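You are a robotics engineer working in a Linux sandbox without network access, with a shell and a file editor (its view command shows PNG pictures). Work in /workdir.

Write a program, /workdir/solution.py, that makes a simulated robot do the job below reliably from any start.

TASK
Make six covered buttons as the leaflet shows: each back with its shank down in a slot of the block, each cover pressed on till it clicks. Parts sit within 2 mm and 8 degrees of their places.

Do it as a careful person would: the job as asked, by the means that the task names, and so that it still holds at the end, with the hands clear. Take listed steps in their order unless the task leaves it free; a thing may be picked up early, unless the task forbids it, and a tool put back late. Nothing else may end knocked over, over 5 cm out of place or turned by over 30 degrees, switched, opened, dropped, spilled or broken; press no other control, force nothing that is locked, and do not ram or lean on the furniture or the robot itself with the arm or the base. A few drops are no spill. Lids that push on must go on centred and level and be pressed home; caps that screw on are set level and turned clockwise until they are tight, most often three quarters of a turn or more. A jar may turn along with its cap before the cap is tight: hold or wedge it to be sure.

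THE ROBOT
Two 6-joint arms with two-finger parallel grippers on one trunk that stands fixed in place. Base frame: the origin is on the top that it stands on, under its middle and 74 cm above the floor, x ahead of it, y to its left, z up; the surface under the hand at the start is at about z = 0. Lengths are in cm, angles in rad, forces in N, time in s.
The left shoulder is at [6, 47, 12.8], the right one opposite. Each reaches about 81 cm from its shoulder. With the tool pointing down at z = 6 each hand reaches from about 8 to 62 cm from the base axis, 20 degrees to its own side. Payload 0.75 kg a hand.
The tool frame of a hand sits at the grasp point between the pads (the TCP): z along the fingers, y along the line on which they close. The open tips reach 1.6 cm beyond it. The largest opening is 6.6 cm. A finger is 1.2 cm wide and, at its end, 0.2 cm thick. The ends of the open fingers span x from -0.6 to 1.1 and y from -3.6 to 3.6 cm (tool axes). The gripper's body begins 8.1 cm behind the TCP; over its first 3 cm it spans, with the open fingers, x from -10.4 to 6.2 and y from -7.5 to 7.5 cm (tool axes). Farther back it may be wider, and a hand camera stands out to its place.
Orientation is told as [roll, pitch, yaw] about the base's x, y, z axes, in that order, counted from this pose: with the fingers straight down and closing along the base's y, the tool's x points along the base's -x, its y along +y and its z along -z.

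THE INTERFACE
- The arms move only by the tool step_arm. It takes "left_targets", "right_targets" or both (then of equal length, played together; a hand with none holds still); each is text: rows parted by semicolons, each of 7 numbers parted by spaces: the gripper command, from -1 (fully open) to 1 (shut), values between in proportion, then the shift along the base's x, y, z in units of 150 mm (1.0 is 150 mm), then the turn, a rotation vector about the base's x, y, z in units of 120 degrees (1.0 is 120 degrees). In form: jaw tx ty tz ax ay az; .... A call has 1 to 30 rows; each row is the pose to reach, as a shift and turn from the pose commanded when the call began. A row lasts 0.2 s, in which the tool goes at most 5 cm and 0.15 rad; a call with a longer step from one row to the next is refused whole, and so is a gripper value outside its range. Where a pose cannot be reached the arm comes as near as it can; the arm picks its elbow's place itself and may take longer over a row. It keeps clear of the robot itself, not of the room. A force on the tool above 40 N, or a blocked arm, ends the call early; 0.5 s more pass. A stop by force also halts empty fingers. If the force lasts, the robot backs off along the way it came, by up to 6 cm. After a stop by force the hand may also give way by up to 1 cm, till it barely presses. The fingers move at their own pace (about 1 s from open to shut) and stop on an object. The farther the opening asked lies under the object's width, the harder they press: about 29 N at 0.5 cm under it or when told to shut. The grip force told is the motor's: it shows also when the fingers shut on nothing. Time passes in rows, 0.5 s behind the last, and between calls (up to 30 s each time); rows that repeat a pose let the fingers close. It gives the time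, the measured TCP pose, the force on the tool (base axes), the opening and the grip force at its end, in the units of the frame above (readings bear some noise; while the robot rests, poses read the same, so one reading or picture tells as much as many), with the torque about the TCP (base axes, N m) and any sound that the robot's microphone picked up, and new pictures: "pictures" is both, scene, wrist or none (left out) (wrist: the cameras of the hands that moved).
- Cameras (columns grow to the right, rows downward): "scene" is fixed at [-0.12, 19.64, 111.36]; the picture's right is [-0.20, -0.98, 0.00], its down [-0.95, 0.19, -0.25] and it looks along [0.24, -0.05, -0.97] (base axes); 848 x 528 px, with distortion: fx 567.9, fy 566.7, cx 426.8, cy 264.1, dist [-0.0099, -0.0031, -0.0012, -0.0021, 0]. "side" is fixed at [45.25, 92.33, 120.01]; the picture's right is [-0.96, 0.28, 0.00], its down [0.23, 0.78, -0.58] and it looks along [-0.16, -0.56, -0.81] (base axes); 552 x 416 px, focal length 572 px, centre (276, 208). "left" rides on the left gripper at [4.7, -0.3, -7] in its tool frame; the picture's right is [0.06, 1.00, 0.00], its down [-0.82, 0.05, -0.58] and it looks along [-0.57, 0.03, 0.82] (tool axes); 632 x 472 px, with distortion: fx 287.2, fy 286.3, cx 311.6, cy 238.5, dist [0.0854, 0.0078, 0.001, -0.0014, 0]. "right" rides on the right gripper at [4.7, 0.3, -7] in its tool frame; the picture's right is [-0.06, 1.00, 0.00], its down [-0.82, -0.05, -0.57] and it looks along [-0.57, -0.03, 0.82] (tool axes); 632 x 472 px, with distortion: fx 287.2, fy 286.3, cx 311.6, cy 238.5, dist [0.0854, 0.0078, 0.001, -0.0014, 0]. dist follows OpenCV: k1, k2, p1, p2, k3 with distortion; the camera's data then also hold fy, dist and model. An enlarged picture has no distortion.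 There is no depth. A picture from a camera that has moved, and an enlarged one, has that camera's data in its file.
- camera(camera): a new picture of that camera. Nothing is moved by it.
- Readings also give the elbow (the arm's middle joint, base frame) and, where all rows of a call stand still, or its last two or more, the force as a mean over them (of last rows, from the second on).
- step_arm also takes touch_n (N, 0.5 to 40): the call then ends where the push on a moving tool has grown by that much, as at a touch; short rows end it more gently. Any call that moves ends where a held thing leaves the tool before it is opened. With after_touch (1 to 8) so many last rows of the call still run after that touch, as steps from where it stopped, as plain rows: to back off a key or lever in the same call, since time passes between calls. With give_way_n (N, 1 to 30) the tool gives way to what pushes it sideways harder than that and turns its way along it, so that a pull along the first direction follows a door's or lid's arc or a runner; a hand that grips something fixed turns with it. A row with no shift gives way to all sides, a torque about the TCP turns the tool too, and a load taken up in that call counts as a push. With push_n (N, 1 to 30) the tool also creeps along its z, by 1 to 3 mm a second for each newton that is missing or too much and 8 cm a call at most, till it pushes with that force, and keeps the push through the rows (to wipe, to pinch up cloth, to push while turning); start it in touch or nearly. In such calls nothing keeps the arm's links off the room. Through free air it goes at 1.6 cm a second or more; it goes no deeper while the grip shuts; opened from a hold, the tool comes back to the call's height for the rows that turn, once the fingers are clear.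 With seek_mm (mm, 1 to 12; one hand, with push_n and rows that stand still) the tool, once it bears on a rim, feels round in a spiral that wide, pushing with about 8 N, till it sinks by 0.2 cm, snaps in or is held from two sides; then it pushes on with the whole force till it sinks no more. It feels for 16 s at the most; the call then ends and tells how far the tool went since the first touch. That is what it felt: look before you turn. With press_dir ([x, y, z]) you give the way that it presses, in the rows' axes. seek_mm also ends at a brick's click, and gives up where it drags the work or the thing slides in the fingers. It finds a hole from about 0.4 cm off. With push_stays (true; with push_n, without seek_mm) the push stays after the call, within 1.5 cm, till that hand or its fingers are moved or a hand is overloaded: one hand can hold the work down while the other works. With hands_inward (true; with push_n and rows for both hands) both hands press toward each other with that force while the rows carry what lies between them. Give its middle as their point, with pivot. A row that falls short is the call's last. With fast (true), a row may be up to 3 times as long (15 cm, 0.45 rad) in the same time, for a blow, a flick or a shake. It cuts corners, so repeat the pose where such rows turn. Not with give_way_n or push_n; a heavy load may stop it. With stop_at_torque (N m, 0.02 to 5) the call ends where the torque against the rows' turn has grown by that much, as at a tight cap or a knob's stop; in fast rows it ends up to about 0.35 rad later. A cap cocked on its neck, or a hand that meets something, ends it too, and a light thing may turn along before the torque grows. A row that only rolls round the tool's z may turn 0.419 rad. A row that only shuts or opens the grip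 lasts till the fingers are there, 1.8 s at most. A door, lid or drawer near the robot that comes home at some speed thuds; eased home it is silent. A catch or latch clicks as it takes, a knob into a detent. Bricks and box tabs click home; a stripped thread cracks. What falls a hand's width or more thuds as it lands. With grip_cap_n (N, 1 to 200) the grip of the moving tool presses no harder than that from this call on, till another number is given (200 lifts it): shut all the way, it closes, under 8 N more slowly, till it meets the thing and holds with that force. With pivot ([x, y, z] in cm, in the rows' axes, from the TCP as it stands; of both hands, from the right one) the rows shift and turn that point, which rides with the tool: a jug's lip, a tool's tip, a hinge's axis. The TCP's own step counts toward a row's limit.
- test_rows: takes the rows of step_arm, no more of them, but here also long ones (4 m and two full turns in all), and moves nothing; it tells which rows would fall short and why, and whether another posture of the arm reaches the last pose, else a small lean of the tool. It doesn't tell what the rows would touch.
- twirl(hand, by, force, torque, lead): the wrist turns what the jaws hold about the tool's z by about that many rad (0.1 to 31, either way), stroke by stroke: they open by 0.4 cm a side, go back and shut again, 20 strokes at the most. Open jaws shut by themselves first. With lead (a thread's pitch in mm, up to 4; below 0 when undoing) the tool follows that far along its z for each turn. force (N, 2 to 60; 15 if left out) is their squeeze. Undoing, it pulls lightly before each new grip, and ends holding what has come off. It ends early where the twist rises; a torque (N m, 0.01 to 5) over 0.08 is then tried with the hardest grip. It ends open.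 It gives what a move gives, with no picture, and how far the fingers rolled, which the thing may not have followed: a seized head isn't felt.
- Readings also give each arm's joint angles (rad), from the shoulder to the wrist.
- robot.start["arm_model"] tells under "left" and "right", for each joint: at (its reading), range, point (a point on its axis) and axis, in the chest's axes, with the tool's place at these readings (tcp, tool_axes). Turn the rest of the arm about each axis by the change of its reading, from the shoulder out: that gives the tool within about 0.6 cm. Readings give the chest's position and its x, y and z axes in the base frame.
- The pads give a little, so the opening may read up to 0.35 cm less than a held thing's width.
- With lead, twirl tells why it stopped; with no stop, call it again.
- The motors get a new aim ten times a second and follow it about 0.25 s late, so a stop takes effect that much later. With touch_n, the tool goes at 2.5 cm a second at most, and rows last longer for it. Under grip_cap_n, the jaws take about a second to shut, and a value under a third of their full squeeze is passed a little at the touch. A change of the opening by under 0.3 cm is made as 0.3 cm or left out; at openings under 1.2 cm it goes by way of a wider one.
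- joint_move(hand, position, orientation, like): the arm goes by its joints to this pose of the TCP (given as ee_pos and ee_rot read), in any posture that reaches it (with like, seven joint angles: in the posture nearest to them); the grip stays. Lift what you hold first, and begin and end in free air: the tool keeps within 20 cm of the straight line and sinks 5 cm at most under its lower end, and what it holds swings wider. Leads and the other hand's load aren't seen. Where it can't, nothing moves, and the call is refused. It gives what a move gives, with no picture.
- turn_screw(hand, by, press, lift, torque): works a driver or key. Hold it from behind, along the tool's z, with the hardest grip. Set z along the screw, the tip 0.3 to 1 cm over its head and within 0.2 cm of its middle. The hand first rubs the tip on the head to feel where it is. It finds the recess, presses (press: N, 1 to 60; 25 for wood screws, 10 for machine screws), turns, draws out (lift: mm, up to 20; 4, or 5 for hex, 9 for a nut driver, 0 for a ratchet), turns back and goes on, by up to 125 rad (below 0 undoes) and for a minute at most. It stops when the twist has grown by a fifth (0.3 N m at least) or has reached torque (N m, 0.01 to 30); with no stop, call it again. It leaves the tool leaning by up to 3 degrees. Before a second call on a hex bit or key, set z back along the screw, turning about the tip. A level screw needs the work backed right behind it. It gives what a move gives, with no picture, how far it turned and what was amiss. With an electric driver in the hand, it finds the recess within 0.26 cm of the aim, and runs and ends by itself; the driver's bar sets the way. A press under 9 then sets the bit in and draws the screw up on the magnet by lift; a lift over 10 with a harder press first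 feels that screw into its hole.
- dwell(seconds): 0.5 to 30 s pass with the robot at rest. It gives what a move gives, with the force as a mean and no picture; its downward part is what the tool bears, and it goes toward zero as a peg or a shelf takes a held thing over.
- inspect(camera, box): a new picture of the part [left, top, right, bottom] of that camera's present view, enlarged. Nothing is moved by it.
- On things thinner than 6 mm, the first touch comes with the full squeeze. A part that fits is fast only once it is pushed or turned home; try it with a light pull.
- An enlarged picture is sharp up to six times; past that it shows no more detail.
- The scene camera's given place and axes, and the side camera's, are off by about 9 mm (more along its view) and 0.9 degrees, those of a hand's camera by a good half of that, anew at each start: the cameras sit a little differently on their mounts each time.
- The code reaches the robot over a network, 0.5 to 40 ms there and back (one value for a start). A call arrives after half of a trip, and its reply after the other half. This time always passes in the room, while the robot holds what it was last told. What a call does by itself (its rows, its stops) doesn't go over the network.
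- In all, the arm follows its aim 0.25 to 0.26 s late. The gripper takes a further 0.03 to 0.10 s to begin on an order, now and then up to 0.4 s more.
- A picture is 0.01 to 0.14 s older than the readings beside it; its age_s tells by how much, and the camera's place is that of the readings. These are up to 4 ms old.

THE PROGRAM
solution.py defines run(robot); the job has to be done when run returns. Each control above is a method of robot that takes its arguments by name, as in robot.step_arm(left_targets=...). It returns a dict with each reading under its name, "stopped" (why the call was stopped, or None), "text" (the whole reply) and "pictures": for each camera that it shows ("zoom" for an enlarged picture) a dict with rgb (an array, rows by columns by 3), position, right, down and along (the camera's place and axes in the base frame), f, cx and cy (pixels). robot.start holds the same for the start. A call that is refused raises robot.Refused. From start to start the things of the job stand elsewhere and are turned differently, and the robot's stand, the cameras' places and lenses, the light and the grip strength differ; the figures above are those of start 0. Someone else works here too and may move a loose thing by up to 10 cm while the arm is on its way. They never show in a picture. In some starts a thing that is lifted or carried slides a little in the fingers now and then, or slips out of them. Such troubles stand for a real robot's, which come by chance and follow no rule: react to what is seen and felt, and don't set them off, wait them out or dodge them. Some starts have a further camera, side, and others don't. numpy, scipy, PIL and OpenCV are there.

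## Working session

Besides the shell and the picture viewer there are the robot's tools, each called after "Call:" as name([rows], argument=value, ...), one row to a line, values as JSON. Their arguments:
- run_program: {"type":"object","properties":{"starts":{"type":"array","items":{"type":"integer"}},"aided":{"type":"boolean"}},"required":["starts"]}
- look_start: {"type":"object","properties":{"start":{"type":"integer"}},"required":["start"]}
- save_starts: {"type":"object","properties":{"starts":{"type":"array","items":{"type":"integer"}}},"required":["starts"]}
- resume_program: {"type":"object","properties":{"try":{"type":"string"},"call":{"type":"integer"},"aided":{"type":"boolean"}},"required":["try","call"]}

Start 0 reads:
t: 0.0
left_ee_pos: [28.18, 21.35, 29.13]
left_ee_rot: [0.01, 0.012, -0.002]
left_contact_force: [-0.2, 0.5, -0.4]
left_moment: [-0.02, -0.03, -0.03]
left_finger_gap: 6.59
left_grip_force: 0.0
left_joint angles: [0.857, -0.037, 0.0, 1.403, 0.002, 1.792, 0.853]
left_elbow: [9.21, 43.3, 43.01]
right_ee_pos: [28.75, -2.06, 21.44]
right_ee_rot: [-0.016, 0.009, 0.003]
right_contact_force: [0.6, 0.6, -0.2]
right_moment: [0.05, -0.02, 0.0]
right_finger_gap: 6.59
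right_grip_force: 0.1
right_joint angles: [1.101, 0.586, 0.0, 0.75, 0.002, 1.822, 1.098]
right_elbow: [15.79, -27.78, 34.5]
chest position: [-0.01, 0.0, 12.8]
chest axes: [[1.0, 0.0, 0.0], [0.0, 1.0, 0.0], [0.0, 0.0, 1.0]]
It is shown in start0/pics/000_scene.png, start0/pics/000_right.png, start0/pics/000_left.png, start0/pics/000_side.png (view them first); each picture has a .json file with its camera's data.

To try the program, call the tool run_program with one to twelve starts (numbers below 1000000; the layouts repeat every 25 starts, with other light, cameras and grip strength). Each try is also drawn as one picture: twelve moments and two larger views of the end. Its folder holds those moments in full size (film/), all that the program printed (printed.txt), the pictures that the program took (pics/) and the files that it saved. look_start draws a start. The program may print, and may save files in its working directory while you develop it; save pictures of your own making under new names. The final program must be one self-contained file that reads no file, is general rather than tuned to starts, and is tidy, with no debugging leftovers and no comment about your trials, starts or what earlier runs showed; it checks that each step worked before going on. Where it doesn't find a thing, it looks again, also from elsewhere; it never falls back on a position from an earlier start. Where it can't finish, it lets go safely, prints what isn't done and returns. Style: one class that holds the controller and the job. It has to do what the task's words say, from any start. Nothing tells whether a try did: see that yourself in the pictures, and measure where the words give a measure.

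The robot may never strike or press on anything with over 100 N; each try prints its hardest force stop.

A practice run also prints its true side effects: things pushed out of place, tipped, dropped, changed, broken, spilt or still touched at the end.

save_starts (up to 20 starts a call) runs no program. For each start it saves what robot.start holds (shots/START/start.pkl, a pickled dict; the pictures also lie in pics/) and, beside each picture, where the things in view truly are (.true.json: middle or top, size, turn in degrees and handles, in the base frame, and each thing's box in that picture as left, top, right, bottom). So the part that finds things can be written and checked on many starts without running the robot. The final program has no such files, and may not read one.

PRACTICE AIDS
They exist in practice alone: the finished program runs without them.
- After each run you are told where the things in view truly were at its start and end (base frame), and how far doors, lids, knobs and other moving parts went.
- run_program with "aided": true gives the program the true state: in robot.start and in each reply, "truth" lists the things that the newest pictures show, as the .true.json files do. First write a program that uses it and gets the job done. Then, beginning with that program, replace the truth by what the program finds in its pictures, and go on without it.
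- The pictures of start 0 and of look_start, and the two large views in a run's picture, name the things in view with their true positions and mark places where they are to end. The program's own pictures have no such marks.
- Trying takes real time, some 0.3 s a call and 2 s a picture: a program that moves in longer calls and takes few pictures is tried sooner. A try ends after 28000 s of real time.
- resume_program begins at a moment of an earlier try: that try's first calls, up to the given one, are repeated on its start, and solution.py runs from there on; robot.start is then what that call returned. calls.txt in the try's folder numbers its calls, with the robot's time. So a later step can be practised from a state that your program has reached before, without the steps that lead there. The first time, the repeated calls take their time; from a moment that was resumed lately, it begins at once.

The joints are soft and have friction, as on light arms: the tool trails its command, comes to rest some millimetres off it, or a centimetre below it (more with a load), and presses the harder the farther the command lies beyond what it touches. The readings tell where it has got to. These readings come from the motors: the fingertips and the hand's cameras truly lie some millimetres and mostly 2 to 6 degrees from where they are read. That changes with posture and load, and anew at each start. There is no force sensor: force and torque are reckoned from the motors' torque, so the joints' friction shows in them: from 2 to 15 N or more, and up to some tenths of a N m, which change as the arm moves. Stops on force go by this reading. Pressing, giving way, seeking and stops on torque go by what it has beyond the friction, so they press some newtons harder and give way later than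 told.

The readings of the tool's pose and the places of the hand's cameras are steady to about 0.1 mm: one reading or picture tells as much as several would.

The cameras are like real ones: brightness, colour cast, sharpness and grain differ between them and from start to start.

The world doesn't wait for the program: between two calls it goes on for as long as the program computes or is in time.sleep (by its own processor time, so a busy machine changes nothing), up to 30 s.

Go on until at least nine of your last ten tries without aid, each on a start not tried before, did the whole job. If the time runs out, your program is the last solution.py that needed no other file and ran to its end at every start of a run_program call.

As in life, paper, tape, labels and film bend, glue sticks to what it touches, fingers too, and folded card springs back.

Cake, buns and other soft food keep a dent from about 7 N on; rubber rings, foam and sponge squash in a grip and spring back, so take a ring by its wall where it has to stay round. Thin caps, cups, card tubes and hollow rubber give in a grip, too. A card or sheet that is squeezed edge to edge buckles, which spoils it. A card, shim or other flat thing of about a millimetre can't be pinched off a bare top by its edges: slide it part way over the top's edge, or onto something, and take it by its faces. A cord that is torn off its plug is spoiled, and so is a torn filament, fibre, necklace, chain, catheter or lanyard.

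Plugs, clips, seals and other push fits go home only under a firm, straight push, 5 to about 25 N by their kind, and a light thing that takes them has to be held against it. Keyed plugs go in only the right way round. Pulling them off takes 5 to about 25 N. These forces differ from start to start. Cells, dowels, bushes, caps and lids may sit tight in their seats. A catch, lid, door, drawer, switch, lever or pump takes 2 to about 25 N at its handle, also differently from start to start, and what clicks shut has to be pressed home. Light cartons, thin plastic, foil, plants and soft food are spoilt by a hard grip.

```bash
cd /workdir && ls -laR . | head -50 && for f in start0/pics/*.json; do echo $f; cat $f; echo; done; nproc; free -g; python3 -c "import cv2, scipy, numpy; print(cv2.__version__, scipy.__version__, numpy.__version__)"
```

```text
.:
total 16
drwxr-xr-x  4 agent agent 4096 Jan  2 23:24 .
drwxr-xr-x 22 root  root  4096 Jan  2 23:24 ..
drwxr-xr-x  2 agent agent 4096 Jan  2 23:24 pics
drwxr-xr-x  3 agent agent 4096 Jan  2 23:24 start0

./pics:
total 8
drwxr-xr-x 2 agent agent 4096 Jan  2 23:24 .
drwxr-xr-x 4 agent agent 4096 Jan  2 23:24 ..

./start0:
total 12
drwxr-xr-x 3 agent agent 4096 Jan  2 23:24 .
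drwxr-xr-x 4 agent agent 4096 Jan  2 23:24 ..
drwxr-xr-x 2 agent agent 4096 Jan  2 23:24 pics

./start0/pics:
total 1700
drwxr-xr-x 2 agent agent   4096 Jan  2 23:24 .
drwxr-xr-x 3 agent agent   4096 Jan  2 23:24 ..
-rw-r--r-- 1 agent agent    272 Jan  1  1970 000_left.json
-rw-r--r-- 1 agent agent 410329 Jan  1  1970 000_left.png
-rw-r--r-- 1 agent agent    272 Jan  1  1970 000_right.json
-rw-r--r-- 1 agent agent 356553 Jan  1  1970 000_right.png
-rw-r--r-- 1 agent agent    277 Jan  1  1970 000_scene.json
-rw-r--r-- 1 agent agent 593700 Jan  1  1970 000_scene.png
-rw-r--r-- 1 agent agent    194 Jan  1  1970 000_side.json
-rw-r--r-- 1 agent agent 347270 Jan  1  1970 000_side.png
start0/pics/000_left.json
{"position": [23.56, 20.99, 36.26], "right": [-0.0576, 0.9983, 0.0121], "down": [0.8235, 0.0407, 0.5658], "along": [0.5644, 0.0425, -0.8244], "f": 287.2, "cx": 311.6, "cy": 238.5, "fy": 286.3, "dist": [0.0854, 0.0078, 0.001, -0.0014, 0], "model": "radial", "age_s": 0.053}
start0/pics/000_right.json
{"position": [23.98, -1.8, 28.43], "right": [0.0559, 0.9983, -0.0164], "down": [0.8222, -0.0366, 0.568], "along": [0.5665, -0.0452, -0.8229], "f": 287.2, "cx": 311.6, "cy": 238.5, "fy": 286.3, "dist": [0.0854, 0.0078, 0.001, -0.0014, 0], "model": "radial", "age_s": 0.026}
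start0/pics/000_scene.json
{"position": [-0.12, 19.64, 111.36], "right": [-0.1981, -0.9802, 0.0], "down": [-0.9499, 0.192, -0.2466], "along": [0.2417, -0.0488, -0.9691], "f": 567.9, "cx": 426.8, "cy": 264.1, "fy": 566.7, "dist": [-0.0099, -0.0031, -0.0012, -0.0021, 0], "model": "radial", "age_s": 0.121}
start0/pics/000_side.json
{"position": [45.25, 92.33, 120.01], "right": [-0.9594, 0.2819, 0.0], "down": [0.2293, 0.7804, -0.5817], "along": [-0.164, -0.5581, -0.8134], "f": 571.5, "cx": 276.0, "cy": 208.0, "age_s": 0.09}
2
               total        used        free      shared  buff/cache   available
Mem:               3           0           3           0           0           3
Swap:              0           0           0
4.12.0 1.16.1 2.3.5
```

View /workdir/start0/pics/000_scene.png

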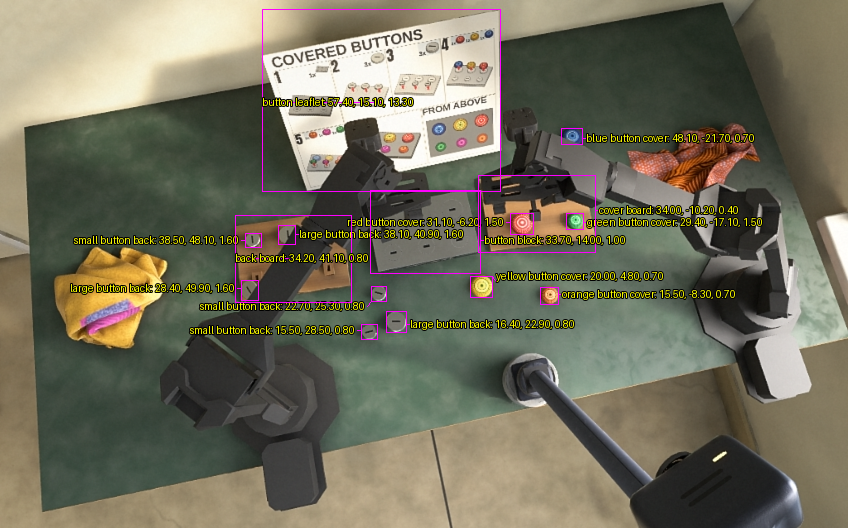

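View /workdir/start0/pics/000_right.png

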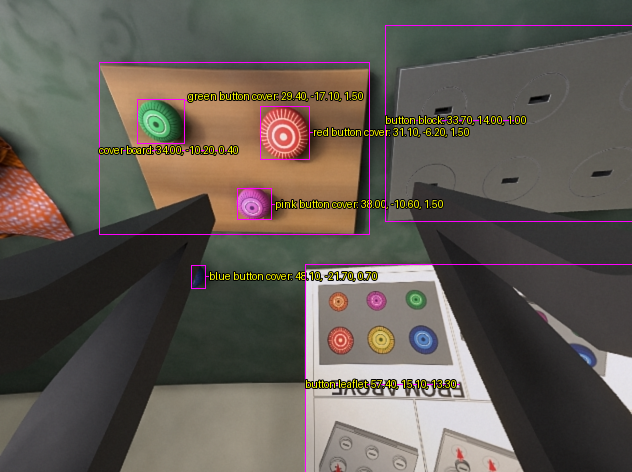

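View /workdir/start0/pics/000_left.png

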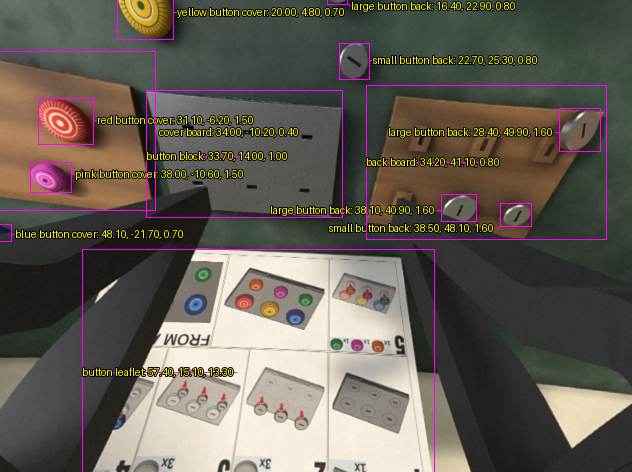

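View /workdir/start0/pics/000_side.png

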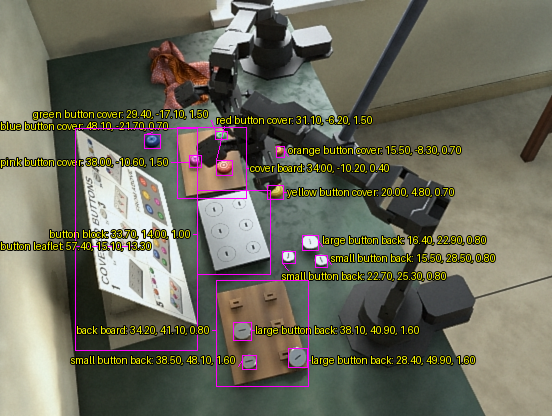

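Call:
save_starts(starts=[0,1,2,3,4,5,6,7,8,9,10,11,12])

```text
shots/0: start.pkl, pics/000_scene.true.json, pics/000_right.true.json, pics/000_left.true.json, pics/000_side.true.json
shots/1: start.pkl, pics/000_scene.true.json, pics/000_right.true.json, pics/000_left.true.json, pics/000_side.true.json
shots/2: start.pkl, pics/000_scene.true.json, pics/000_right.true.json, pics/000_left.true.json, pics/000_side.true.json
shots/3: start.pkl, pics/000_scene.true.json, pics/000_right.true.json, pics/000_left.true.json, pics/000_side.true.json
shots/4: start.pkl, pics/000_scene.true.json, pics/000_right.true.json, pics/000_left.true.json, pics/000_side.true.json
shots/5: start.pkl, pics/000_scene.true.json, pics/000_right.true.json, pics/000_left.true.json, pics/000_side.true.json
shots/6: start.pkl, pics/000_scene.true.json, pics/000_right.true.json, pics/000_left.true.json, pics/000_side.true.json
shots/7: start.pkl, pics/000_scene.true.json, pics/000_right.true.json, pics/000_left.true.json, pics/000_side.true.json
shots/8: start.pkl, pics/000_scene.true.json, pics/000_right.true.json, pics/000_left.true.json, pics/000_side.true.json
shots/9: start.pkl, pics/000_scene.true.json, pics/000_right.true.json, pics/000_left.true.json, pics/000_side.true.json
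shots/10: start.pkl, pics/000_scene.true.json, pics/000_right.true.json, pics/000_left.true.json, pics/000_side.true.json
shots/11: start.pkl, pics/000_scene.true.json, pics/000_right.true.json, pics/000_left.true.json, pics/000_side.true.json
shots/12: start.pkl, pics/000_scene.true.json, pics/000_right.true.json, pics/000_left.true.json, pics/000_side.true.json
```

```bash
cd /workdir && ls shots/0 shots/0/pics && cat shots/0/pics/000_scene.true.json && python3 -c "
import pickle
s=pickle.load(open('shots/0/start.pkl','rb'))
for k,v in s.items():
    if k=='pictures':
        for c,p in v.items(): print(c,{a:(b.shape if a=='rgb' else b) for a,b in p.items()})
    else: print(k,repr(v))
"
```

```text
shots/0:
pics
start.pkl

shots/0/pics:
000_left.json
000_left.png
000_left.true.json
000_right.json
000_right.png
000_right.true.json
000_scene.json
000_scene.png
000_scene.true.json
000_side.json
000_side.png
000_side.true.json
{"time_s": 0.0, "things": [{"name": "large button back", "centre": [16.4, 22.9, 0.8], "size": [4.0, 4.0, 1.6], "yaw": 77.0, "tilt": 0, "foot_top_z": [0.0, 1.6], "box": [386, 311, 406, 332]}, {"name": "large button back", "centre": [38.1, 40.9, 1.6], "size": [4.0, 4.0, 1.6], "yaw": -3.0, "tilt": 0, "foot_top_z": [0.8, 2.4], "box": [278, 225, 295, 244]}, {"name": "large button back", "centre": [28.4, 49.9, 1.6], "size": [4.0, 4.0, 1.6], "yaw": -157.0, "tilt": 24, "foot_top_z": [0.0, 3.1], "box": [241, 280, 258, 300]}, {"name": "small button back", "centre": [38.5, 48.1, 1.6], "size": [3.0, 3.0, 1.6], "yaw": -3.0, "tilt": 0, "foot_top_z": [0.8, 2.4], "box": [245, 233, 261, 247]}, {"name": "small button back", "centre": [22.7, 25.3, 0.8], "size": [3.0, 3.0, 1.6], "yaw": 64.0, "tilt": 0, "foot_top_z": [0.0, 1.6], "box": [371, 286, 386, 301]}, {"name":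 "small button back", "centre": [15.5, 28.5, 0.8], "size": [3.0, 3.0, 1.6], "yaw": -88.0, "tilt": 0, "foot_top_z": [0.0, 1.6], "box": [361, 324, 377, 339]}, {"name": "blue button cover", "centre": [48.1, -21.7, 0.7], "size": [4.4, 4.4, 1.4], "yaw": 123.0, "tilt": 0, "foot_top_z": [0.0, 1.4], "box": [561, 128, 582, 144]}, {"name": "yellow button cover", "centre": [20.0, 4.8, 0.7], "size": [4.4, 4.4, 1.4], "yaw": -148.0, "tilt": 0, "foot_top_z": [0.0, 1.4], "box": [470, 276, 492, 297]}, {"name": "red button cover", "centre": [31.1, -6.2, 1.5], "size": [4.4, 4.4, 1.4], "yaw": 78.0, "tilt": 0, "foot_top_z": [0.8, 2.2], "box": [510, 213, 533, 234]}, {"name": "green button cover", "centre": [29.4, -17.1, 1.5], "size": [3.4, 3.4, 1.4], "yaw": -94.0, "tilt": 0, "foot_top_z": [0.8, 2.2], "box": [566, 213, 583, 229]}, {"name": "pink button cover", "centre": [38.0, -10.6, 1.5], "size": [3.4, 3.4, 1.4], "yaw": -94.0, "tilt": 0, "foot_top_z": [0.8, 2.2]}, {"name": "orange button cover", "centre": [15.5, -8.3, 0.7], "size": [3.4, 3.4, 1.4], "yaw": -144.0, "tilt": 0, "foot_top_z": [0.0, 1.4], "box": [540, 287, 558, 304]}, {"name": "cover board", "centre": [34.0, -10.2, 0.4], "size": [22.0, 16.0, 0.8], "yaw": -94.0, "tilt": 0, "foot_top_z": [0.0, 0.8], "box": [478, 175, 595, 252]}, {"name": "button block", "centre": [33.7, 14.0, 1.0], "size": [21.0, 13.5, 2.0], "yaw": -90.0, "tilt": 0, "foot_top_z": [0.0, 2.0], "box": [370, 190, 480, 273]}, {"name": "button leaflet", "centre": [57.4, 15.1, 13.3], "size": [42.0, 19.3, 26.5], "yaw": -89.0, "tilt": 0, "foot_top_z": [0.0, 26.5], "box": [262, 9, 500, 191]}, {"name": "back board", "centre": [34.2, 41.1, 0.8], "size": [22.0, 16.0, 1.6], "yaw": -93.0, "tilt": 0, "foot_top_z": [0.0, 1.6], "box": [235, 215, 351, 302]}]}stopped None
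text 't: 0.0\nleft_ee_pos: [28.18, 21.35, 29.13]\nleft_ee_rot: [0.01, 0.012, -0.002]\nleft_contact_force: [-0.2, 0.5, -0.4]\nleft_moment: [-0.02, -0.03, -0.03]\nleft_finger_gap: 6.59\nleft_grip_force: 0.0\nleft_joint angles: [0.857, -0.037, 0.0, 1.403, 0.002, 1.792, 0.853]\nleft_elbow: [9.21, 43.3, 43.01]\nright_ee_pos: [28.75, -2.06, 21.44]\nright_ee_rot: [-0.016, 0.009, 0.003]\nright_contact_force: [0.6, 0.6, -0.2]\nright_moment: [0.05, -0.02, 0.0]\nright_finger_gap: 6.59\nright_grip_force: 0.1\nright_joint angles: [1.101, 0.586, 0.0, 0.75, 0.002, 1.822, 1.098]\nright_elbow: [15.79, -27.78, 34.5]\nchest position: [-0.01, 0.0, 12.8]\nchest axes: [[1.0, 0.0, 0.0], [0.0, 1.0, 0.0], [0.0, 0.0, 1.0]]'
t 0.0
left_ee_pos [28.18, 21.35, 29.13]
left_ee_rot [0.01, 0.012, -0.002]
left_contact_force [-0.2, 0.5, -0.4]
left_moment [-0.02, -0.03, -0.03]
left_finger_gap 6.59
left_grip_force 0.0
left_joint angles [0.857, -0.037, 0.0, 1.403, 0.002, 1.792, 0.853]
left_elbow [9.21, 43.3, 43.01]
right_ee_pos [28.75, -2.06, 21.44]
right_ee_rot [-0.016, 0.009, 0.003]
right_contact_force [0.6, 0.6, -0.2]
right_moment [0.05, -0.02, 0.0]
right_finger_gap 6.59
right_grip_force 0.1
right_joint angles [1.101, 0.586, 0.0, 0.75, 0.002, 1.822, 1.098]
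right_elbow [15.79, -27.78, 34.5]
chest position [-0.01, 0.0, 12.8]
chest axes [[1.0, 0.0, 0.0], [0.0, 1.0, 0.0], [0.0, 0.0, 1.0]]
scene {'position': array([ -0.12,  19.64, 111.36]), 'right': array([-0.1981, -0.9802,  0.    ]), 'down': array([-0.9499,  0.192 , -0.2466]), 'along': array([ 0.2417, -0.0488, -0.9691]), 'f': 567.9, 'cx': 426.8, 'cy': 264.1, 'fy': 566.7, 'dist': array([-0.0099, -0.0031, -0.0012, -0.0021,  0.    ]), 'model': 'radial', 'age_s': 0.121, 'rgb': (528, 848, 3)}
right {'position': array([23.98, -1.8 , 28.43]), 'right': array([ 0.0559,  0.9983, -0.0164]), 'down': array([ 0.8222, -0.0366,  0.568 ]), 'along': array([ 0.5665, -0.0452, -0.8229]), 'f': 287.2, 'cx': 311.6, 'cy': 238.5, 'fy': 286.3, 'dist': array([ 0.0854,  0.0078,  0.001 , -0.0014,  0.    ]), 'model': 'radial', 'age_s': 0.026, 'rgb': (472, 632, 3)}
left {'position': array([23.56, 20.99, 36.26]), 'right': array([-0.0576,  0.9983,  0.0121]), 'down': array([0.8235, 0.0407, 0.5658]), 'along': array([ 0.5644,  0.0425, -0.8244]), 'f': 287.2, 'cx': 311.6, 'cy': 238.5, 'fy': 286.3, 'dist': array([ 0.0854,  0.0078,  0.001 , -0.0014,  0.    ]), 'model': 'radial', 'age_s': 0.053, 'rgb': (472, 632, 3)}
side {'position': array([ 45.25,  92.33, 120.01]), 'right': array([-0.9594,  0.2819,  0.    ]), 'down': array([ 0.2293,  0.7804, -0.5817]), 'along': array([-0.164 , -0.5581, -0.8134]), 'f': 571.5, 'cx': 276.0, 'cy': 208.0, 'age_s': 0.09, 'rgb': (416, 552, 3)}
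arm_model {'left': {'at': [0.85661, -0.03683, 0.0, 1.4029, 0.00209, 1.79193, 0.85382], 'range': [[-3.05433, 3.05433], [-1.81514, 1.22173], [0.0, 0.0], [0.03491, 3.10669], [-3.05433, 3.05433], [-1.8326, 2.19911], [-3.05433, 3.05433]], 'point': [[6.0, 47.0, -4.8], [6.0, 47.0, 0.0], [6.0, 47.0, 0.0], [9.18, 43.34, 30.2], [22.0, 28.54, 34.27], [28.42, 21.14, 36.3], [28.29, 21.26, 25.83]], 'axis': [[0.0, 0.0, -1.0], [0.7556, 0.655, 0.0], [0.0, 0.0, 0.0], [0.7556, 0.655, 0.0], [-0.6414, 0.7398, -0.2032], [0.7559, 0.6547, -0.002], [0.0123, -0.0111, 0.9999]], 'slides': [False, False, False, False, False, False, False], 'tcp': [28.18, 21.36, 16.33], 'tool_axes': [[-0.9999, 0.0023, 0.0116], [0.0025, 0.9999, 0.0111], [-0.0115, 0.0111, -0.9999]]}, 'right': {'at': [1.1013, 0.58695, 0.0, 0.75119, 0.00157, 1.82265, 1.09729], 'range': [[-3.05433, 3.05433], [-1.81514, 1.22173], [0.0, 0.0], [0.03491, 3.10669], [-3.05433, 3.05433], [-1.8326, 2.19911], [-3.05433, 3.05433]], 'point': [[6.0, -47.0, -4.8], [6.0, -47.0, 0.0], [6.0, -47.0, 0.0], [15.76, -27.76, 21.68], [24.57, -10.41, 26.3], [28.97, -1.73, 28.6], [28.87, -1.9, 18.13]], 'axis': [[0.0, 0.0, 1.0], [-0.8918, 0.4525, 0.0], [0.0, 0.0, 0.0], [-0.8918, 0.4525, 0.0], [0.4403, 0.8677, 0.2306], [-0.8919, 0.4522, 0.0015], [-0.01, -0.0165, -0.9998]], 'slides': [False, False, False, False, False, False, False], 'tcp': [28.78, -2.06, 8.63], 'tool_axes': [[-1.0, -0.0035, 0.0092], [-0.0036, 0.9999, -0.0164], [-0.0092, -0.0165, -0.9998]]}}
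```

Call:
save_starts(starts=[13,14,15,16,17,18,19,20,21,22,23,24])

```text
shots/13: start.pkl, pics/000_scene.true.json, pics/000_right.true.json, pics/000_left.true.json, pics/000_side.true.json
shots/14: start.pkl, pics/000_scene.true.json, pics/000_right.true.json, pics/000_left.true.json, pics/000_side.true.json
shots/15: start.pkl, pics/000_scene.true.json, pics/000_right.true.json, pics/000_left.true.json, pics/000_side.true.json
shots/16: start.pkl, pics/000_scene.true.json, pics/000_right.true.json, pics/000_left.true.json, pics/000_side.true.json
shots/17: start.pkl, pics/000_scene.true.json, pics/000_right.true.json, pics/000_left.true.json, pics/000_side.true.json
shots/18: start.pkl, pics/000_scene.true.json, pics/000_right.true.json, pics/000_left.true.json, pics/000_side.true.json
shots/19: start.pkl, pics/000_scene.true.json, pics/000_right.true.json, pics/000_left.true.json, pics/000_side.true.json
shots/20: start.pkl, pics/000_scene.true.json, pics/000_right.true.json, pics/000_left.true.json, pics/000_side.true.json
shots/21: start.pkl, pics/000_scene.true.json, pics/000_right.true.json, pics/000_left.true.json, pics/000_side.true.json
shots/22: start.pkl, pics/000_scene.true.json, pics/000_right.true.json, pics/000_left.true.json, pics/000_side.true.json
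shots/23: start.pkl, pics/000_scene.true.json, pics/000_right.true.json, pics/000_left.true.json, pics/000_side.true.json
shots/24: start.pkl, pics/000_scene.true.json, pics/000_right.true.json, pics/000_left.true.json, pics/000_side.true.json
```

```bash
cd /workdir && mkdir -p tmp && python3 -c "
import pickle, numpy as np, cv2
for g in range(0,25,4):
    ims=[]
    for s in range(g,g+4):
        if s>24: ims.append(np.zeros_like(ims[0])); continue
        d=pickle.load(open(f'shots/{s}/start.pkl','rb'))
        im=d['pictures']['scene']['rgb'][:,:,::-1].copy()
        im=cv2.resize(im,(848,528))
        cv2.putText(im,str(s),(5,25),0,1,(0,0,255),2)
        ims.append(im)
        print(s,list(d['pictures']),d['pictures']['scene']['rgb'].shape,d['pictures']['scene']['position'],d['pictures']['scene']['f'],d['pictures']['left']['rgb'].shape,d['pictures']['left']['f'], d['chest position'], d['arm_model']['left']['point'][0], d['left_ee_pos'], d['right_ee_pos'])
    cv2.imwrite(f'tmp/g{g}.png',np.vstack([np.hstack(ims[:2]),np.hstack(ims[2:])]))
"
python3 -c "
import json,glob
for s in range(25):
    th={}
    for f in sorted(glob.glob(f'/workdir/shots/{s}/pics/*.true.json')):
        for t in json.load(open(f))['things']:
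            th[(t['name'],tuple(t['centre']))]=t
    print('---',s)
    for k,t in sorted(th.items()):
        print('  ',t['name'],t['centre'],t['size'],t['yaw'],t['tilt'],t['foot_top_z'], {a:b for a,b in t.items() if a not in ('name','centre','size','yaw','tilt','foot_top_z','box')} or '')
" > tmp/truth.txt; head -110 tmp/truth.txt
```

```text
0 ['scene', 'right', 'left', 'side'] (528, 848, 3) [ -0.12  19.64 111.36] 567.9 (472, 632, 3) 287.2 [-0.01, 0.0, 12.8] [6.0, 47.0, -4.8] [28.18, 21.35, 29.13] [28.75, -2.06, 21.44]
1 ['scene', 'right', 'left', 'side'] (528, 848, 3) [ 11.97  -2.2  113.69] 548.9 (472, 632, 3) 287.2 [0.0, 0.01, 12.8] [6.0, 47.0, -4.8] [40.64, 40.23, 26.8] [35.2, -2.71, 21.41]
2 ['scene', 'right', 'left', 'side'] (528, 848, 3) [-17.03   3.79 102.01] 697.5 (472, 632, 3) 287.2 [0.01, 0.0, 12.8] [6.0, 47.0, -4.8] [36.57, 20.11, 21.56] [33.39, -11.25, 21.49]
3 ['scene', 'right', 'left', 'side'] (528, 848, 3) [ 54.37  -1.91 107.8 ] 561.5 (472, 632, 3) 287.2 [0.0, -0.0, 12.79] [6.0, 47.0, -4.8] [31.62, 27.5, 32.06] [34.71, -5.95, 21.38]
4 ['scene', 'right', 'left', 'side'] (528, 848, 3) [-12.02  16.72 104.14] 697.5 (472, 632, 3) 287.2 [0.0, 0.01, 12.81] [6.0, 47.0, -4.8] [32.42, 40.84, 30.19] [28.77, -1.53, 21.39]
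5 ['scene', 'right', 'left', 'side'] (528, 848, 3) [ 19.58 -11.75 116.54] 611.4 (472, 632, 3) 287.2 [0.0, -0.0, 12.79] [6.0, 47.0, -4.8] [26.9, 39.23, 34.45] [39.47, -46.99, 20.28]
6 ['scene', 'right', 'left', 'side'] (528, 848, 3) [-23.12  -3.58 138.29] 697.5 (472, 632, 3) 287.2 [-0.01, 0.01, 12.79] [6.0, 47.0, -4.8] [29.87, 29.38, 32.27] [35.17, -2.72, 21.4]
7 ['scene', 'right', 'left', 'side'] (528, 848, 3) [-12.3   11.25 106.19] 697.5 (472, 632, 3) 287.2 [0.0, 0.0, 12.8] [6.0, 47.0, -4.8] [39.67, 39.9, 24.74] [28.87, -0.37, 21.38]
8 ['scene', 'right', 'left', 'side'] (528, 848, 3) [ 16.63  -4.08 110.51] 565.6 (472, 632, 3) 287.2 [0.0, 0.02, 12.81] [6.0, 47.0, -4.8] [38.0, 36.74, 26.83] [34.6, -6.75, 21.43]
9 ['scene', 'right', 'left', 'side'] (528, 848, 3) [ 55.14  36.72 149.62] 679.6 (472, 632, 3) 287.2 [0.0, -0.0, 12.79] [6.0, 47.0, -4.8] [34.23, 35.8, 29.54] [39.52, -46.87, 20.3]
10 ['scene', 'right', 'left', 'side'] (528, 848, 3) [ 58.7    0.66 137.45] 697.5 (472, 632, 3) 287.2 [0.01, -0.01, 12.79] [6.0, 47.0, -4.8] [38.48, 31.34, 26.56] [34.94, -4.88, 21.43]
11 ['scene', 'right', 'left', 'side'] (528, 848, 3) [ 55.14  15.87 145.51] 697.5 (472, 632, 3) 287.2 [0.02, -0.0, 12.82] [6.0, 47.0, -4.8] [29.87, 29.28, 33.03] [28.64, -3.68, 23.65]
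12 ['scene', 'right', 'left', 'side'] (528, 848, 3) [-12.73  -3.39 114.28] 602.7 (472, 632, 3) 287.2 [-0.01, -0.0, 12.82] [6.0, 47.0, -4.8] [32.72, 47.56, 26.24] [39.51, -46.89, 20.3]
13 ['scene', 'right', 'left', 'side'] (528, 848, 3) [ 29.5   44.59 141.74] 697.5 (472, 632, 3) 287.2 [0.01, -0.0, 12.81] [6.0, 47.0, -4.8] [32.48, 26.35, 27.93] [34.1, -8.6, 21.46]
14 ['scene', 'right', 'left', 'side'] (528, 848, 3) [ -5.48  -5.29 115.67] 658.4 (472, 632, 3) 287.2 [0.01, 0.01, 12.8] [6.0, 47.0, -4.8] [28.38, 30.75, 32.57] [39.51, -46.95, 20.29]
15 ['scene', 'right', 'left', 'side'] (528, 848, 3) [ 35.8   35.73 111.08] 440.5 (472, 632, 3) 287.2 [0.01, -0.0, 12.79] [6.0, 47.0, -4.8] [34.3, 23.8, 21.61] [34.65, -6.55, 23.73]
16 ['scene', 'right', 'left', 'side'] (528, 848, 3) [ 19.43  22.2  114.94] 516.1 (472, 632, 3) 287.2 [0.02, -0.01, 12.8] [6.0, 47.0, -4.8] [32.76, 25.89, 23.97] [35.02, -4.2, 21.41]
17 ['scene', 'right', 'left', 'side'] (528, 848, 3) [-17.38  -9.01 113.51] 654.5 (472, 632, 3) 287.2 [-0.0, 0.02, 12.8] [6.0, 47.0, -4.8] [38.9, 45.94, 25.98] [39.53, -46.99, 20.28]
18 ['scene', 'right', 'left', 'side'] (528, 848, 3) [ 23.59 -37.14 133.78] 614.1 (472, 632, 3) 287.2 [0.01, -0.0, 12.8] [6.0, 47.0, -4.8] [30.5, 34.77, 33.68] [28.89, -0.97, 21.44]
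19 ['scene', 'right', 'left', 'side'] (528, 848, 3) [-26.8  -13.49 146.91] 689.3 (472, 632, 3) 287.2 [-0.01, -0.01, 12.8] [6.0, 47.0, -4.8] [37.7, 40.47, 27.2] [39.47, -47.08, 20.26]
20 ['scene', 'right', 'left', 'side'] (528, 848, 3) [-11.61  -1.37 145.71] 697.5 (472, 632, 3) 287.2 [0.0, -0.0, 12.79] [6.0, 47.0, -4.8] [32.44, 43.85, 25.6] [39.49, -46.96, 20.25]
21 ['scene', 'right', 'left', 'side'] (528, 848, 3) [-12.07  -8.38 110.3 ] 697.5 (472, 632, 3) 287.2 [-0.0, 0.01, 12.79] [6.0, 47.0, -4.8] [31.34, 27.8, 33.94] [34.71, -6.32, 21.44]
22 ['scene', 'right', 'left', 'side'] (528, 848, 3) [ 48.25  44.43 111.81] 509.4 (472, 632, 3) 287.2 [0.01, 0.02, 12.8] [6.0, 47.0, -4.8] [37.44, 42.29, 27.75] [28.81, -1.66, 21.37]
23 ['scene', 'right', 'left', 'side'] (528, 848, 3) [ 27.46  47.37 135.53] 634.1 (472, 632, 3) 287.2 [0.03, 0.0, 12.78] [6.0, 47.0, -4.8] [32.1, 26.8, 26.67] [34.98, -4.36, 21.42]
24 ['scene', 'right', 'left', 'side'] (528, 848, 3) [ 41.42  -8.32 149.13] 621.8 (472, 632, 3) 287.2 [0.01, 0.01, 12.79] [6.0, 47.0, -4.8] [29.35, 19.68, 25.98] [28.55, -4.13, 23.67]
--- 0
   back board [34.2, 41.1, 0.8] [22.0, 16.0, 1.6] -93.0 0 [0.0, 1.6] 
   blue button cover [48.1, -21.7, 0.7] [4.4, 4.4, 1.4] 123.0 0 [0.0, 1.4] 
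   button block [33.7, 14.0, 1.0] [21.0, 13.5, 2.0] -90.0 0 [0.0, 2.0] 
   button leaflet [57.4, 15.1, 13.3] [42.0, 19.3, 26.5] -89.0 0 [0.0, 26.5] 
   cover board [34.0, -10.2, 0.4] [22.0, 16.0, 0.8] -94.0 0 [0.0, 0.8] 
   green button cover [29.4, -17.1, 1.5] [3.4, 3.4, 1.4] -94.0 0 [0.8, 2.2] 
   large button back [16.4, 22.9, 0.8] [4.0, 4.0, 1.6] 77.0 0 [0.0, 1.6] 
   large button back [28.4, 49.9, 1.6] [4.0, 4.0, 1.6] -157.0 24 [0.0, 3.1] 
   large button back [38.1, 40.9, 1.6] [4.0, 4.0, 1.6] -3.0 0 [0.8, 2.4] 
   orange button cover [15.5, -8.3, 0.7] [3.4, 3.4, 1.4] -144.0 0 [0.0, 1.4] 
   pink button cover [38.0, -10.6, 1.5] [3.4, 3.4, 1.4] -94.0 0 [0.8, 2.2] 
   red button cover [31.1, -6.2, 1.5] [4.4, 4.4, 1.4] 78.0 0 [0.8, 2.2] 
   small button back [15.5, 28.5, 0.8] [3.0, 3.0, 1.6] -88.0 0 [0.0, 1.6] 
   small button back [22.7, 25.3, 0.8] [3.0, 3.0, 1.6] 64.0 0 [0.0, 1.6] 
   small button back [38.5, 48.1, 1.6] [3.0, 3.0, 1.6] -3.0 0 [0.8, 2.4] 
   yellow button cover [20.0, 4.8, 0.7] [4.4, 4.4, 1.4] -148.0 0 [0.0, 1.4] 
--- 1
   back board [28.7, 39.0, 0.8] [22.0, 16.0, 1.6] -90.0 0 [0.0, 1.6] 
   blue button cover [54.7, -26.0, 0.7] [4.4, 4.4, 1.4] 106.0 0 [0.0, 1.4] 
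   button block [28.7, 14.0, 1.0] [21.0, 13.5, 2.0] -90.0 0 [0.0, 2.0] 
   button leaflet [50.2, 15.2, 13.3] [42.0, 19.3, 26.5] -86.0 0 [0.0, 26.5] 
   cover board [28.7, -11.0, 0.4] [22.0, 16.0, 0.8] -90.0 0 [0.0, 0.8] 
   green button cover [24.7, -18.2, 1.5] [3.4, 3.4, 1.4] -90.0 0 [0.8, 2.2] 
   large button back [25.6, 36.9, 1.6] [4.0, 4.0, 1.6] -2.0 24 [0.0, 3.1] 
   large button back [32.7, 39.0, 1.6] [4.0, 4.0, 1.6] 0.0 0 [0.8, 2.4] 
   large button back [32.7, 54.7, 0.8] [4.0, 4.0, 1.6] 95.0 0 [0.0, 1.6] 
   orange button cover [47.0, -16.5, 0.7] [3.4, 3.4, 1.4] -153.0 0 [0.0, 1.4] 
   pink button cover [32.7, -11.0, 1.5] [3.4, 3.4, 1.4] -90.0 0 [0.8, 2.2] 
   red button cover [21.6, -11.9, 1.5] [4.4, 4.4, 1.4] -34.0 0 [0.8, 2.2] 
   small button back [19.4, 32.4, 0.8] [3.0, 3.0, 1.6] -18.0 0 [0.0, 1.6] 
   small button back [32.7, 46.2, 1.6] [3.0, 3.0, 1.6] 0.0 0 [0.8, 2.4] 
   small button back [46.0, 46.3, 0.8] [3.0, 3.0, 1.6] 18.0 0 [0.0, 1.6] 
   yellow button cover [12.0, -5.1, 0.7] [4.4, 4.4, 1.4] 131.0 0 [0.0, 1.4] 
--- 2
   back board [28.7, 34.0, 0.8] [22.0, 16.0, 1.6] -90.0 0 [0.0, 1.6] 
   blue button cover [38.6, -17.0, 1.1] [4.4, 4.4, 1.4] 26.0 12 [-0.1, 2.4] 
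   button block [28.7, 9.0, 1.0] [21.0, 13.5, 2.0] -90.0 0 [0.0, 2.0] 
   button leaflet [50.4, 9.6, 13.3] [42.0, 19.3, 26.5] -95.0 0 [0.0, 26.5] 
   cover board [28.7, -16.0, 0.4] [22.0, 16.0, 0.8] -90.0 0 [0.0, 0.8] 
   green button cover [24.7, -23.2, 1.5] [3.4, 3.4, 1.4] -90.0 0 [0.8, 2.2] 
   large button back [13.5, 4.4, 0.8] [4.0, 4.0, 1.6] -90.0 0 [0.0, 1.6] 
   large button back [32.7, 34.0, 1.6] [4.0, 4.0, 1.6] 0.0 0 [0.8, 2.4] 
   large button back [45.0, 46.4, 0.8] [4.0, 4.0, 1.6] 114.0 0 [0.0, 1.6] 
   orange button cover [14.6, -17.0, 0.7] [3.4, 3.4, 1.4] -68.0 0 [0.0, 1.4] 
   pink button cover [32.7, -16.0, 1.5] [3.4, 3.4, 1.4] -90.0 0 [0.8, 2.2] 
   red button cover [8.9, -2.0, 0.7] [4.4, 4.4, 1.4] 90.0 0 [0.0, 1.4] 
   small button back [17.9, 13.9, 0.8] [3.0, 3.0, 1.6] 166.0 0 [0.0, 1.6] 
   small button back [21.3, 34.0, 1.6] [3.0, 3.0, 1.6] 6.0 0 [0.8, 2.4] 
   small button back [32.7, 41.2, 1.6] [3.0, 3.0, 1.6] 0.0 0 [0.8, 2.4] 
   yellow button cover [28.9, -7.9, 1.5] [4.4, 4.4, 1.4] -153.0 0 [0.8, 2.2] 
--- 3
   back board [33.7, 39.0, 0.8] [22.0, 16.0, 1.6] -90.0 0 [0.0, 1.6] 
   blue button cover [58.7, -13.9, 0.7] [4.4, 4.4, 1.4] -154.0 0 [0.0, 1.4] 
   button block [33.7, 14.0, 1.0] [21.0, 13.5, 2.0] -90.0 0 [0.0, 2.0] 
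   button leaflet [57.5, 12.7, 13.3] [42.0, 19.3, 26.5] -84.0 0 [0.0, 26.5] 
   cover board [33.6, -12.3, 0.4] [22.0, 16.0, 0.8] -89.0 0 [0.0, 0.8] 
   green button cover [29.8, -19.6, 1.5] [3.4, 3.4, 1.4] -89.0 0 [0.8, 2.2] 
   large button back [16.0, 7.2, 0.8] [4.0, 4.0, 1.6] -46.0 0 [0.0, 1.6] 
   large button back [37.7, 39.0, 1.6] [4.0, 4.0, 1.6] 0.0 0 [0.8, 2.4] 
   large button back [56.6, 41.7, 0.8] [4.0, 4.0, 1.6] 140.0 0 [0.0, 1.6] 
   orange button cover [40.1, -3.3, 1.5] [3.4, 3.4, 1.4] -50.0 0 [0.8, 2.2] 
   pink button cover [37.6, -12.2, 1.5] [3.4, 3.4, 1.4] -89.0 0 [0.8, 2.2] 
   red button cover [17.9, -24.8, 0.7] [4.4, 4.4, 1.4] 63.0 0 [0.0, 1.4] 
   small button back [32.8, 30.0, 1.5] [3.0, 3.0, 1.6] 62.0 31 [0.1, 3.0] 
   small button back [37.7, 46.2, 1.6] [3.0, 3.0, 1.6] 0.0 0 [0.8, 2.4] 
   small button back [46.9, 61.2, 0.8] [3.0, 3.0, 1.6] -85.0 0 [0.0, 1.6] 
   yellow button cover [20.2, 17.4, 0.7] [4.4, 4.4, 1.4] 130.0 0 [0.0, 1.4] 
--- 4
   back board [33.7, 39.0, 0.8] [22.0, 16.0, 1.6] -90.0 0 [0.0, 1.6] 
   blue button cover [19.3, -21.0, 0.7] [4.4, 4.4, 1.4] -130.0 0 [0.0, 1.4] 
   button block [33.7, 14.0, 1.0] [21.0, 13.5, 2.0] -90.0 0 [0.0, 2.0] 
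   button leaflet [58.5, 15.0, 13.3] [42.0, 19.3, 26.5] -95.0 0 [0.0, 26.5] 
   cover board [34.6, -13.3, 0.4] [22.0, 16.0, 0.8] -90.0 0 [0.0, 0.8] 
   green button cover [30.7, -20.5, 1.5] [3.4, 3.4, 1.4] -90.0 0 [0.8, 2.2] 
   large button back [33.9, 56.5, 0.8] [4.0, 4.0, 1.6] -103.0 0 [0.0, 1.6] 
   large button back [37.7, 39.0, 1.6] [4.0, 4.0, 1.6] 0.0 0 [0.8, 2.4] 
   large button back [43.1, 56.8, 0.8] [4.0, 4.0, 1.6] -86.0 0 [0.0, 1.6] 
   orange button cover [29.4, -13.1, 1.5] [3.4, 3.4, 1.4] 32.0 0 [0.8, 2.2] 
   pink button cover [38.6, -13.3, 1.5] [3.4, 3.4, 1.4] -90.0 0 [0.8, 2.2] 
   red button cover [15.6, -5.4, 0.7] [4.4, 4.4, 1.4] -24.0 0 [0.0, 1.4] 
   small button back [30.2, 29.2, 1.6] [3.0, 3.0, 1.6] -58.0 0 [0.8, 2.4] 
   small button back [37.7, 46.2, 1.6] [3.0, 3.0, 1.6] 0.0 0 [0.8, 2.4] 
   small button back [47.9, 41.4, 0.8] [3.0, 3.0, 1.6] -29.0 0 [0.0, 1.6] 
   yellow button cover [36.1, -3.4, 1.5] [4.4, 4.4, 1.4] -172.0 0 [0.8, 2.2] 
--- 5
   back board [33.7, 44.0, 0.8] [22.0, 16.0, 1.6] -90.0 0 [0.0, 1.6] 
   blue button cover [20.2, 2.6, 0.7] [4.4, 4.4, 1.4] -63.0 0 [0.0, 1.4] 
   button block [33.7, 19.0, 1.0] [21.0, 13.5, 2.0] -90.0 0 [0.0, 2.0] 
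   button leaflet [58.3, 21.7, 13.3] [42.0, 19.3, 26.5] -94.0 0 [0.0, 26.5] 
   green button cover [29.7, -13.2, 1.5] [3.4, 3.4, 1.4] -90.0 0 [0.8, 2.2] 
   large button back [17.7, 28.6, 0.8] [4.0, 4.0, 1.6] -117.0 0 [0.0, 1.6] 
   large button back [25.2, 56.2, 0.8] [4.0, 4.0, 1.6] 151.0 24 [-0.7, 2.3] 
   large button back [37.7, 44.0, 1.6] [4.0, 4.0, 1.6] 0.0 0 [0.8, 2.4] 
   orange button cover [48.2, -16.8, 0.7] [3.4, 3.4, 1.4] 22.0 0 [0.0, 1.4] Traceback (most recent call last):
  File "<string>", line 10, in <module>
    print('  ',t['name'],t['centre'],t['size'],t['yaw'],t['tilt'],t['foot_top_z'], {a:b for a,b in t.items() if a not in ('name','centre','size','yaw','tilt','foot_top_z','box')} or '')
                                     ~^^^^^^^^
KeyError: 'size'
```

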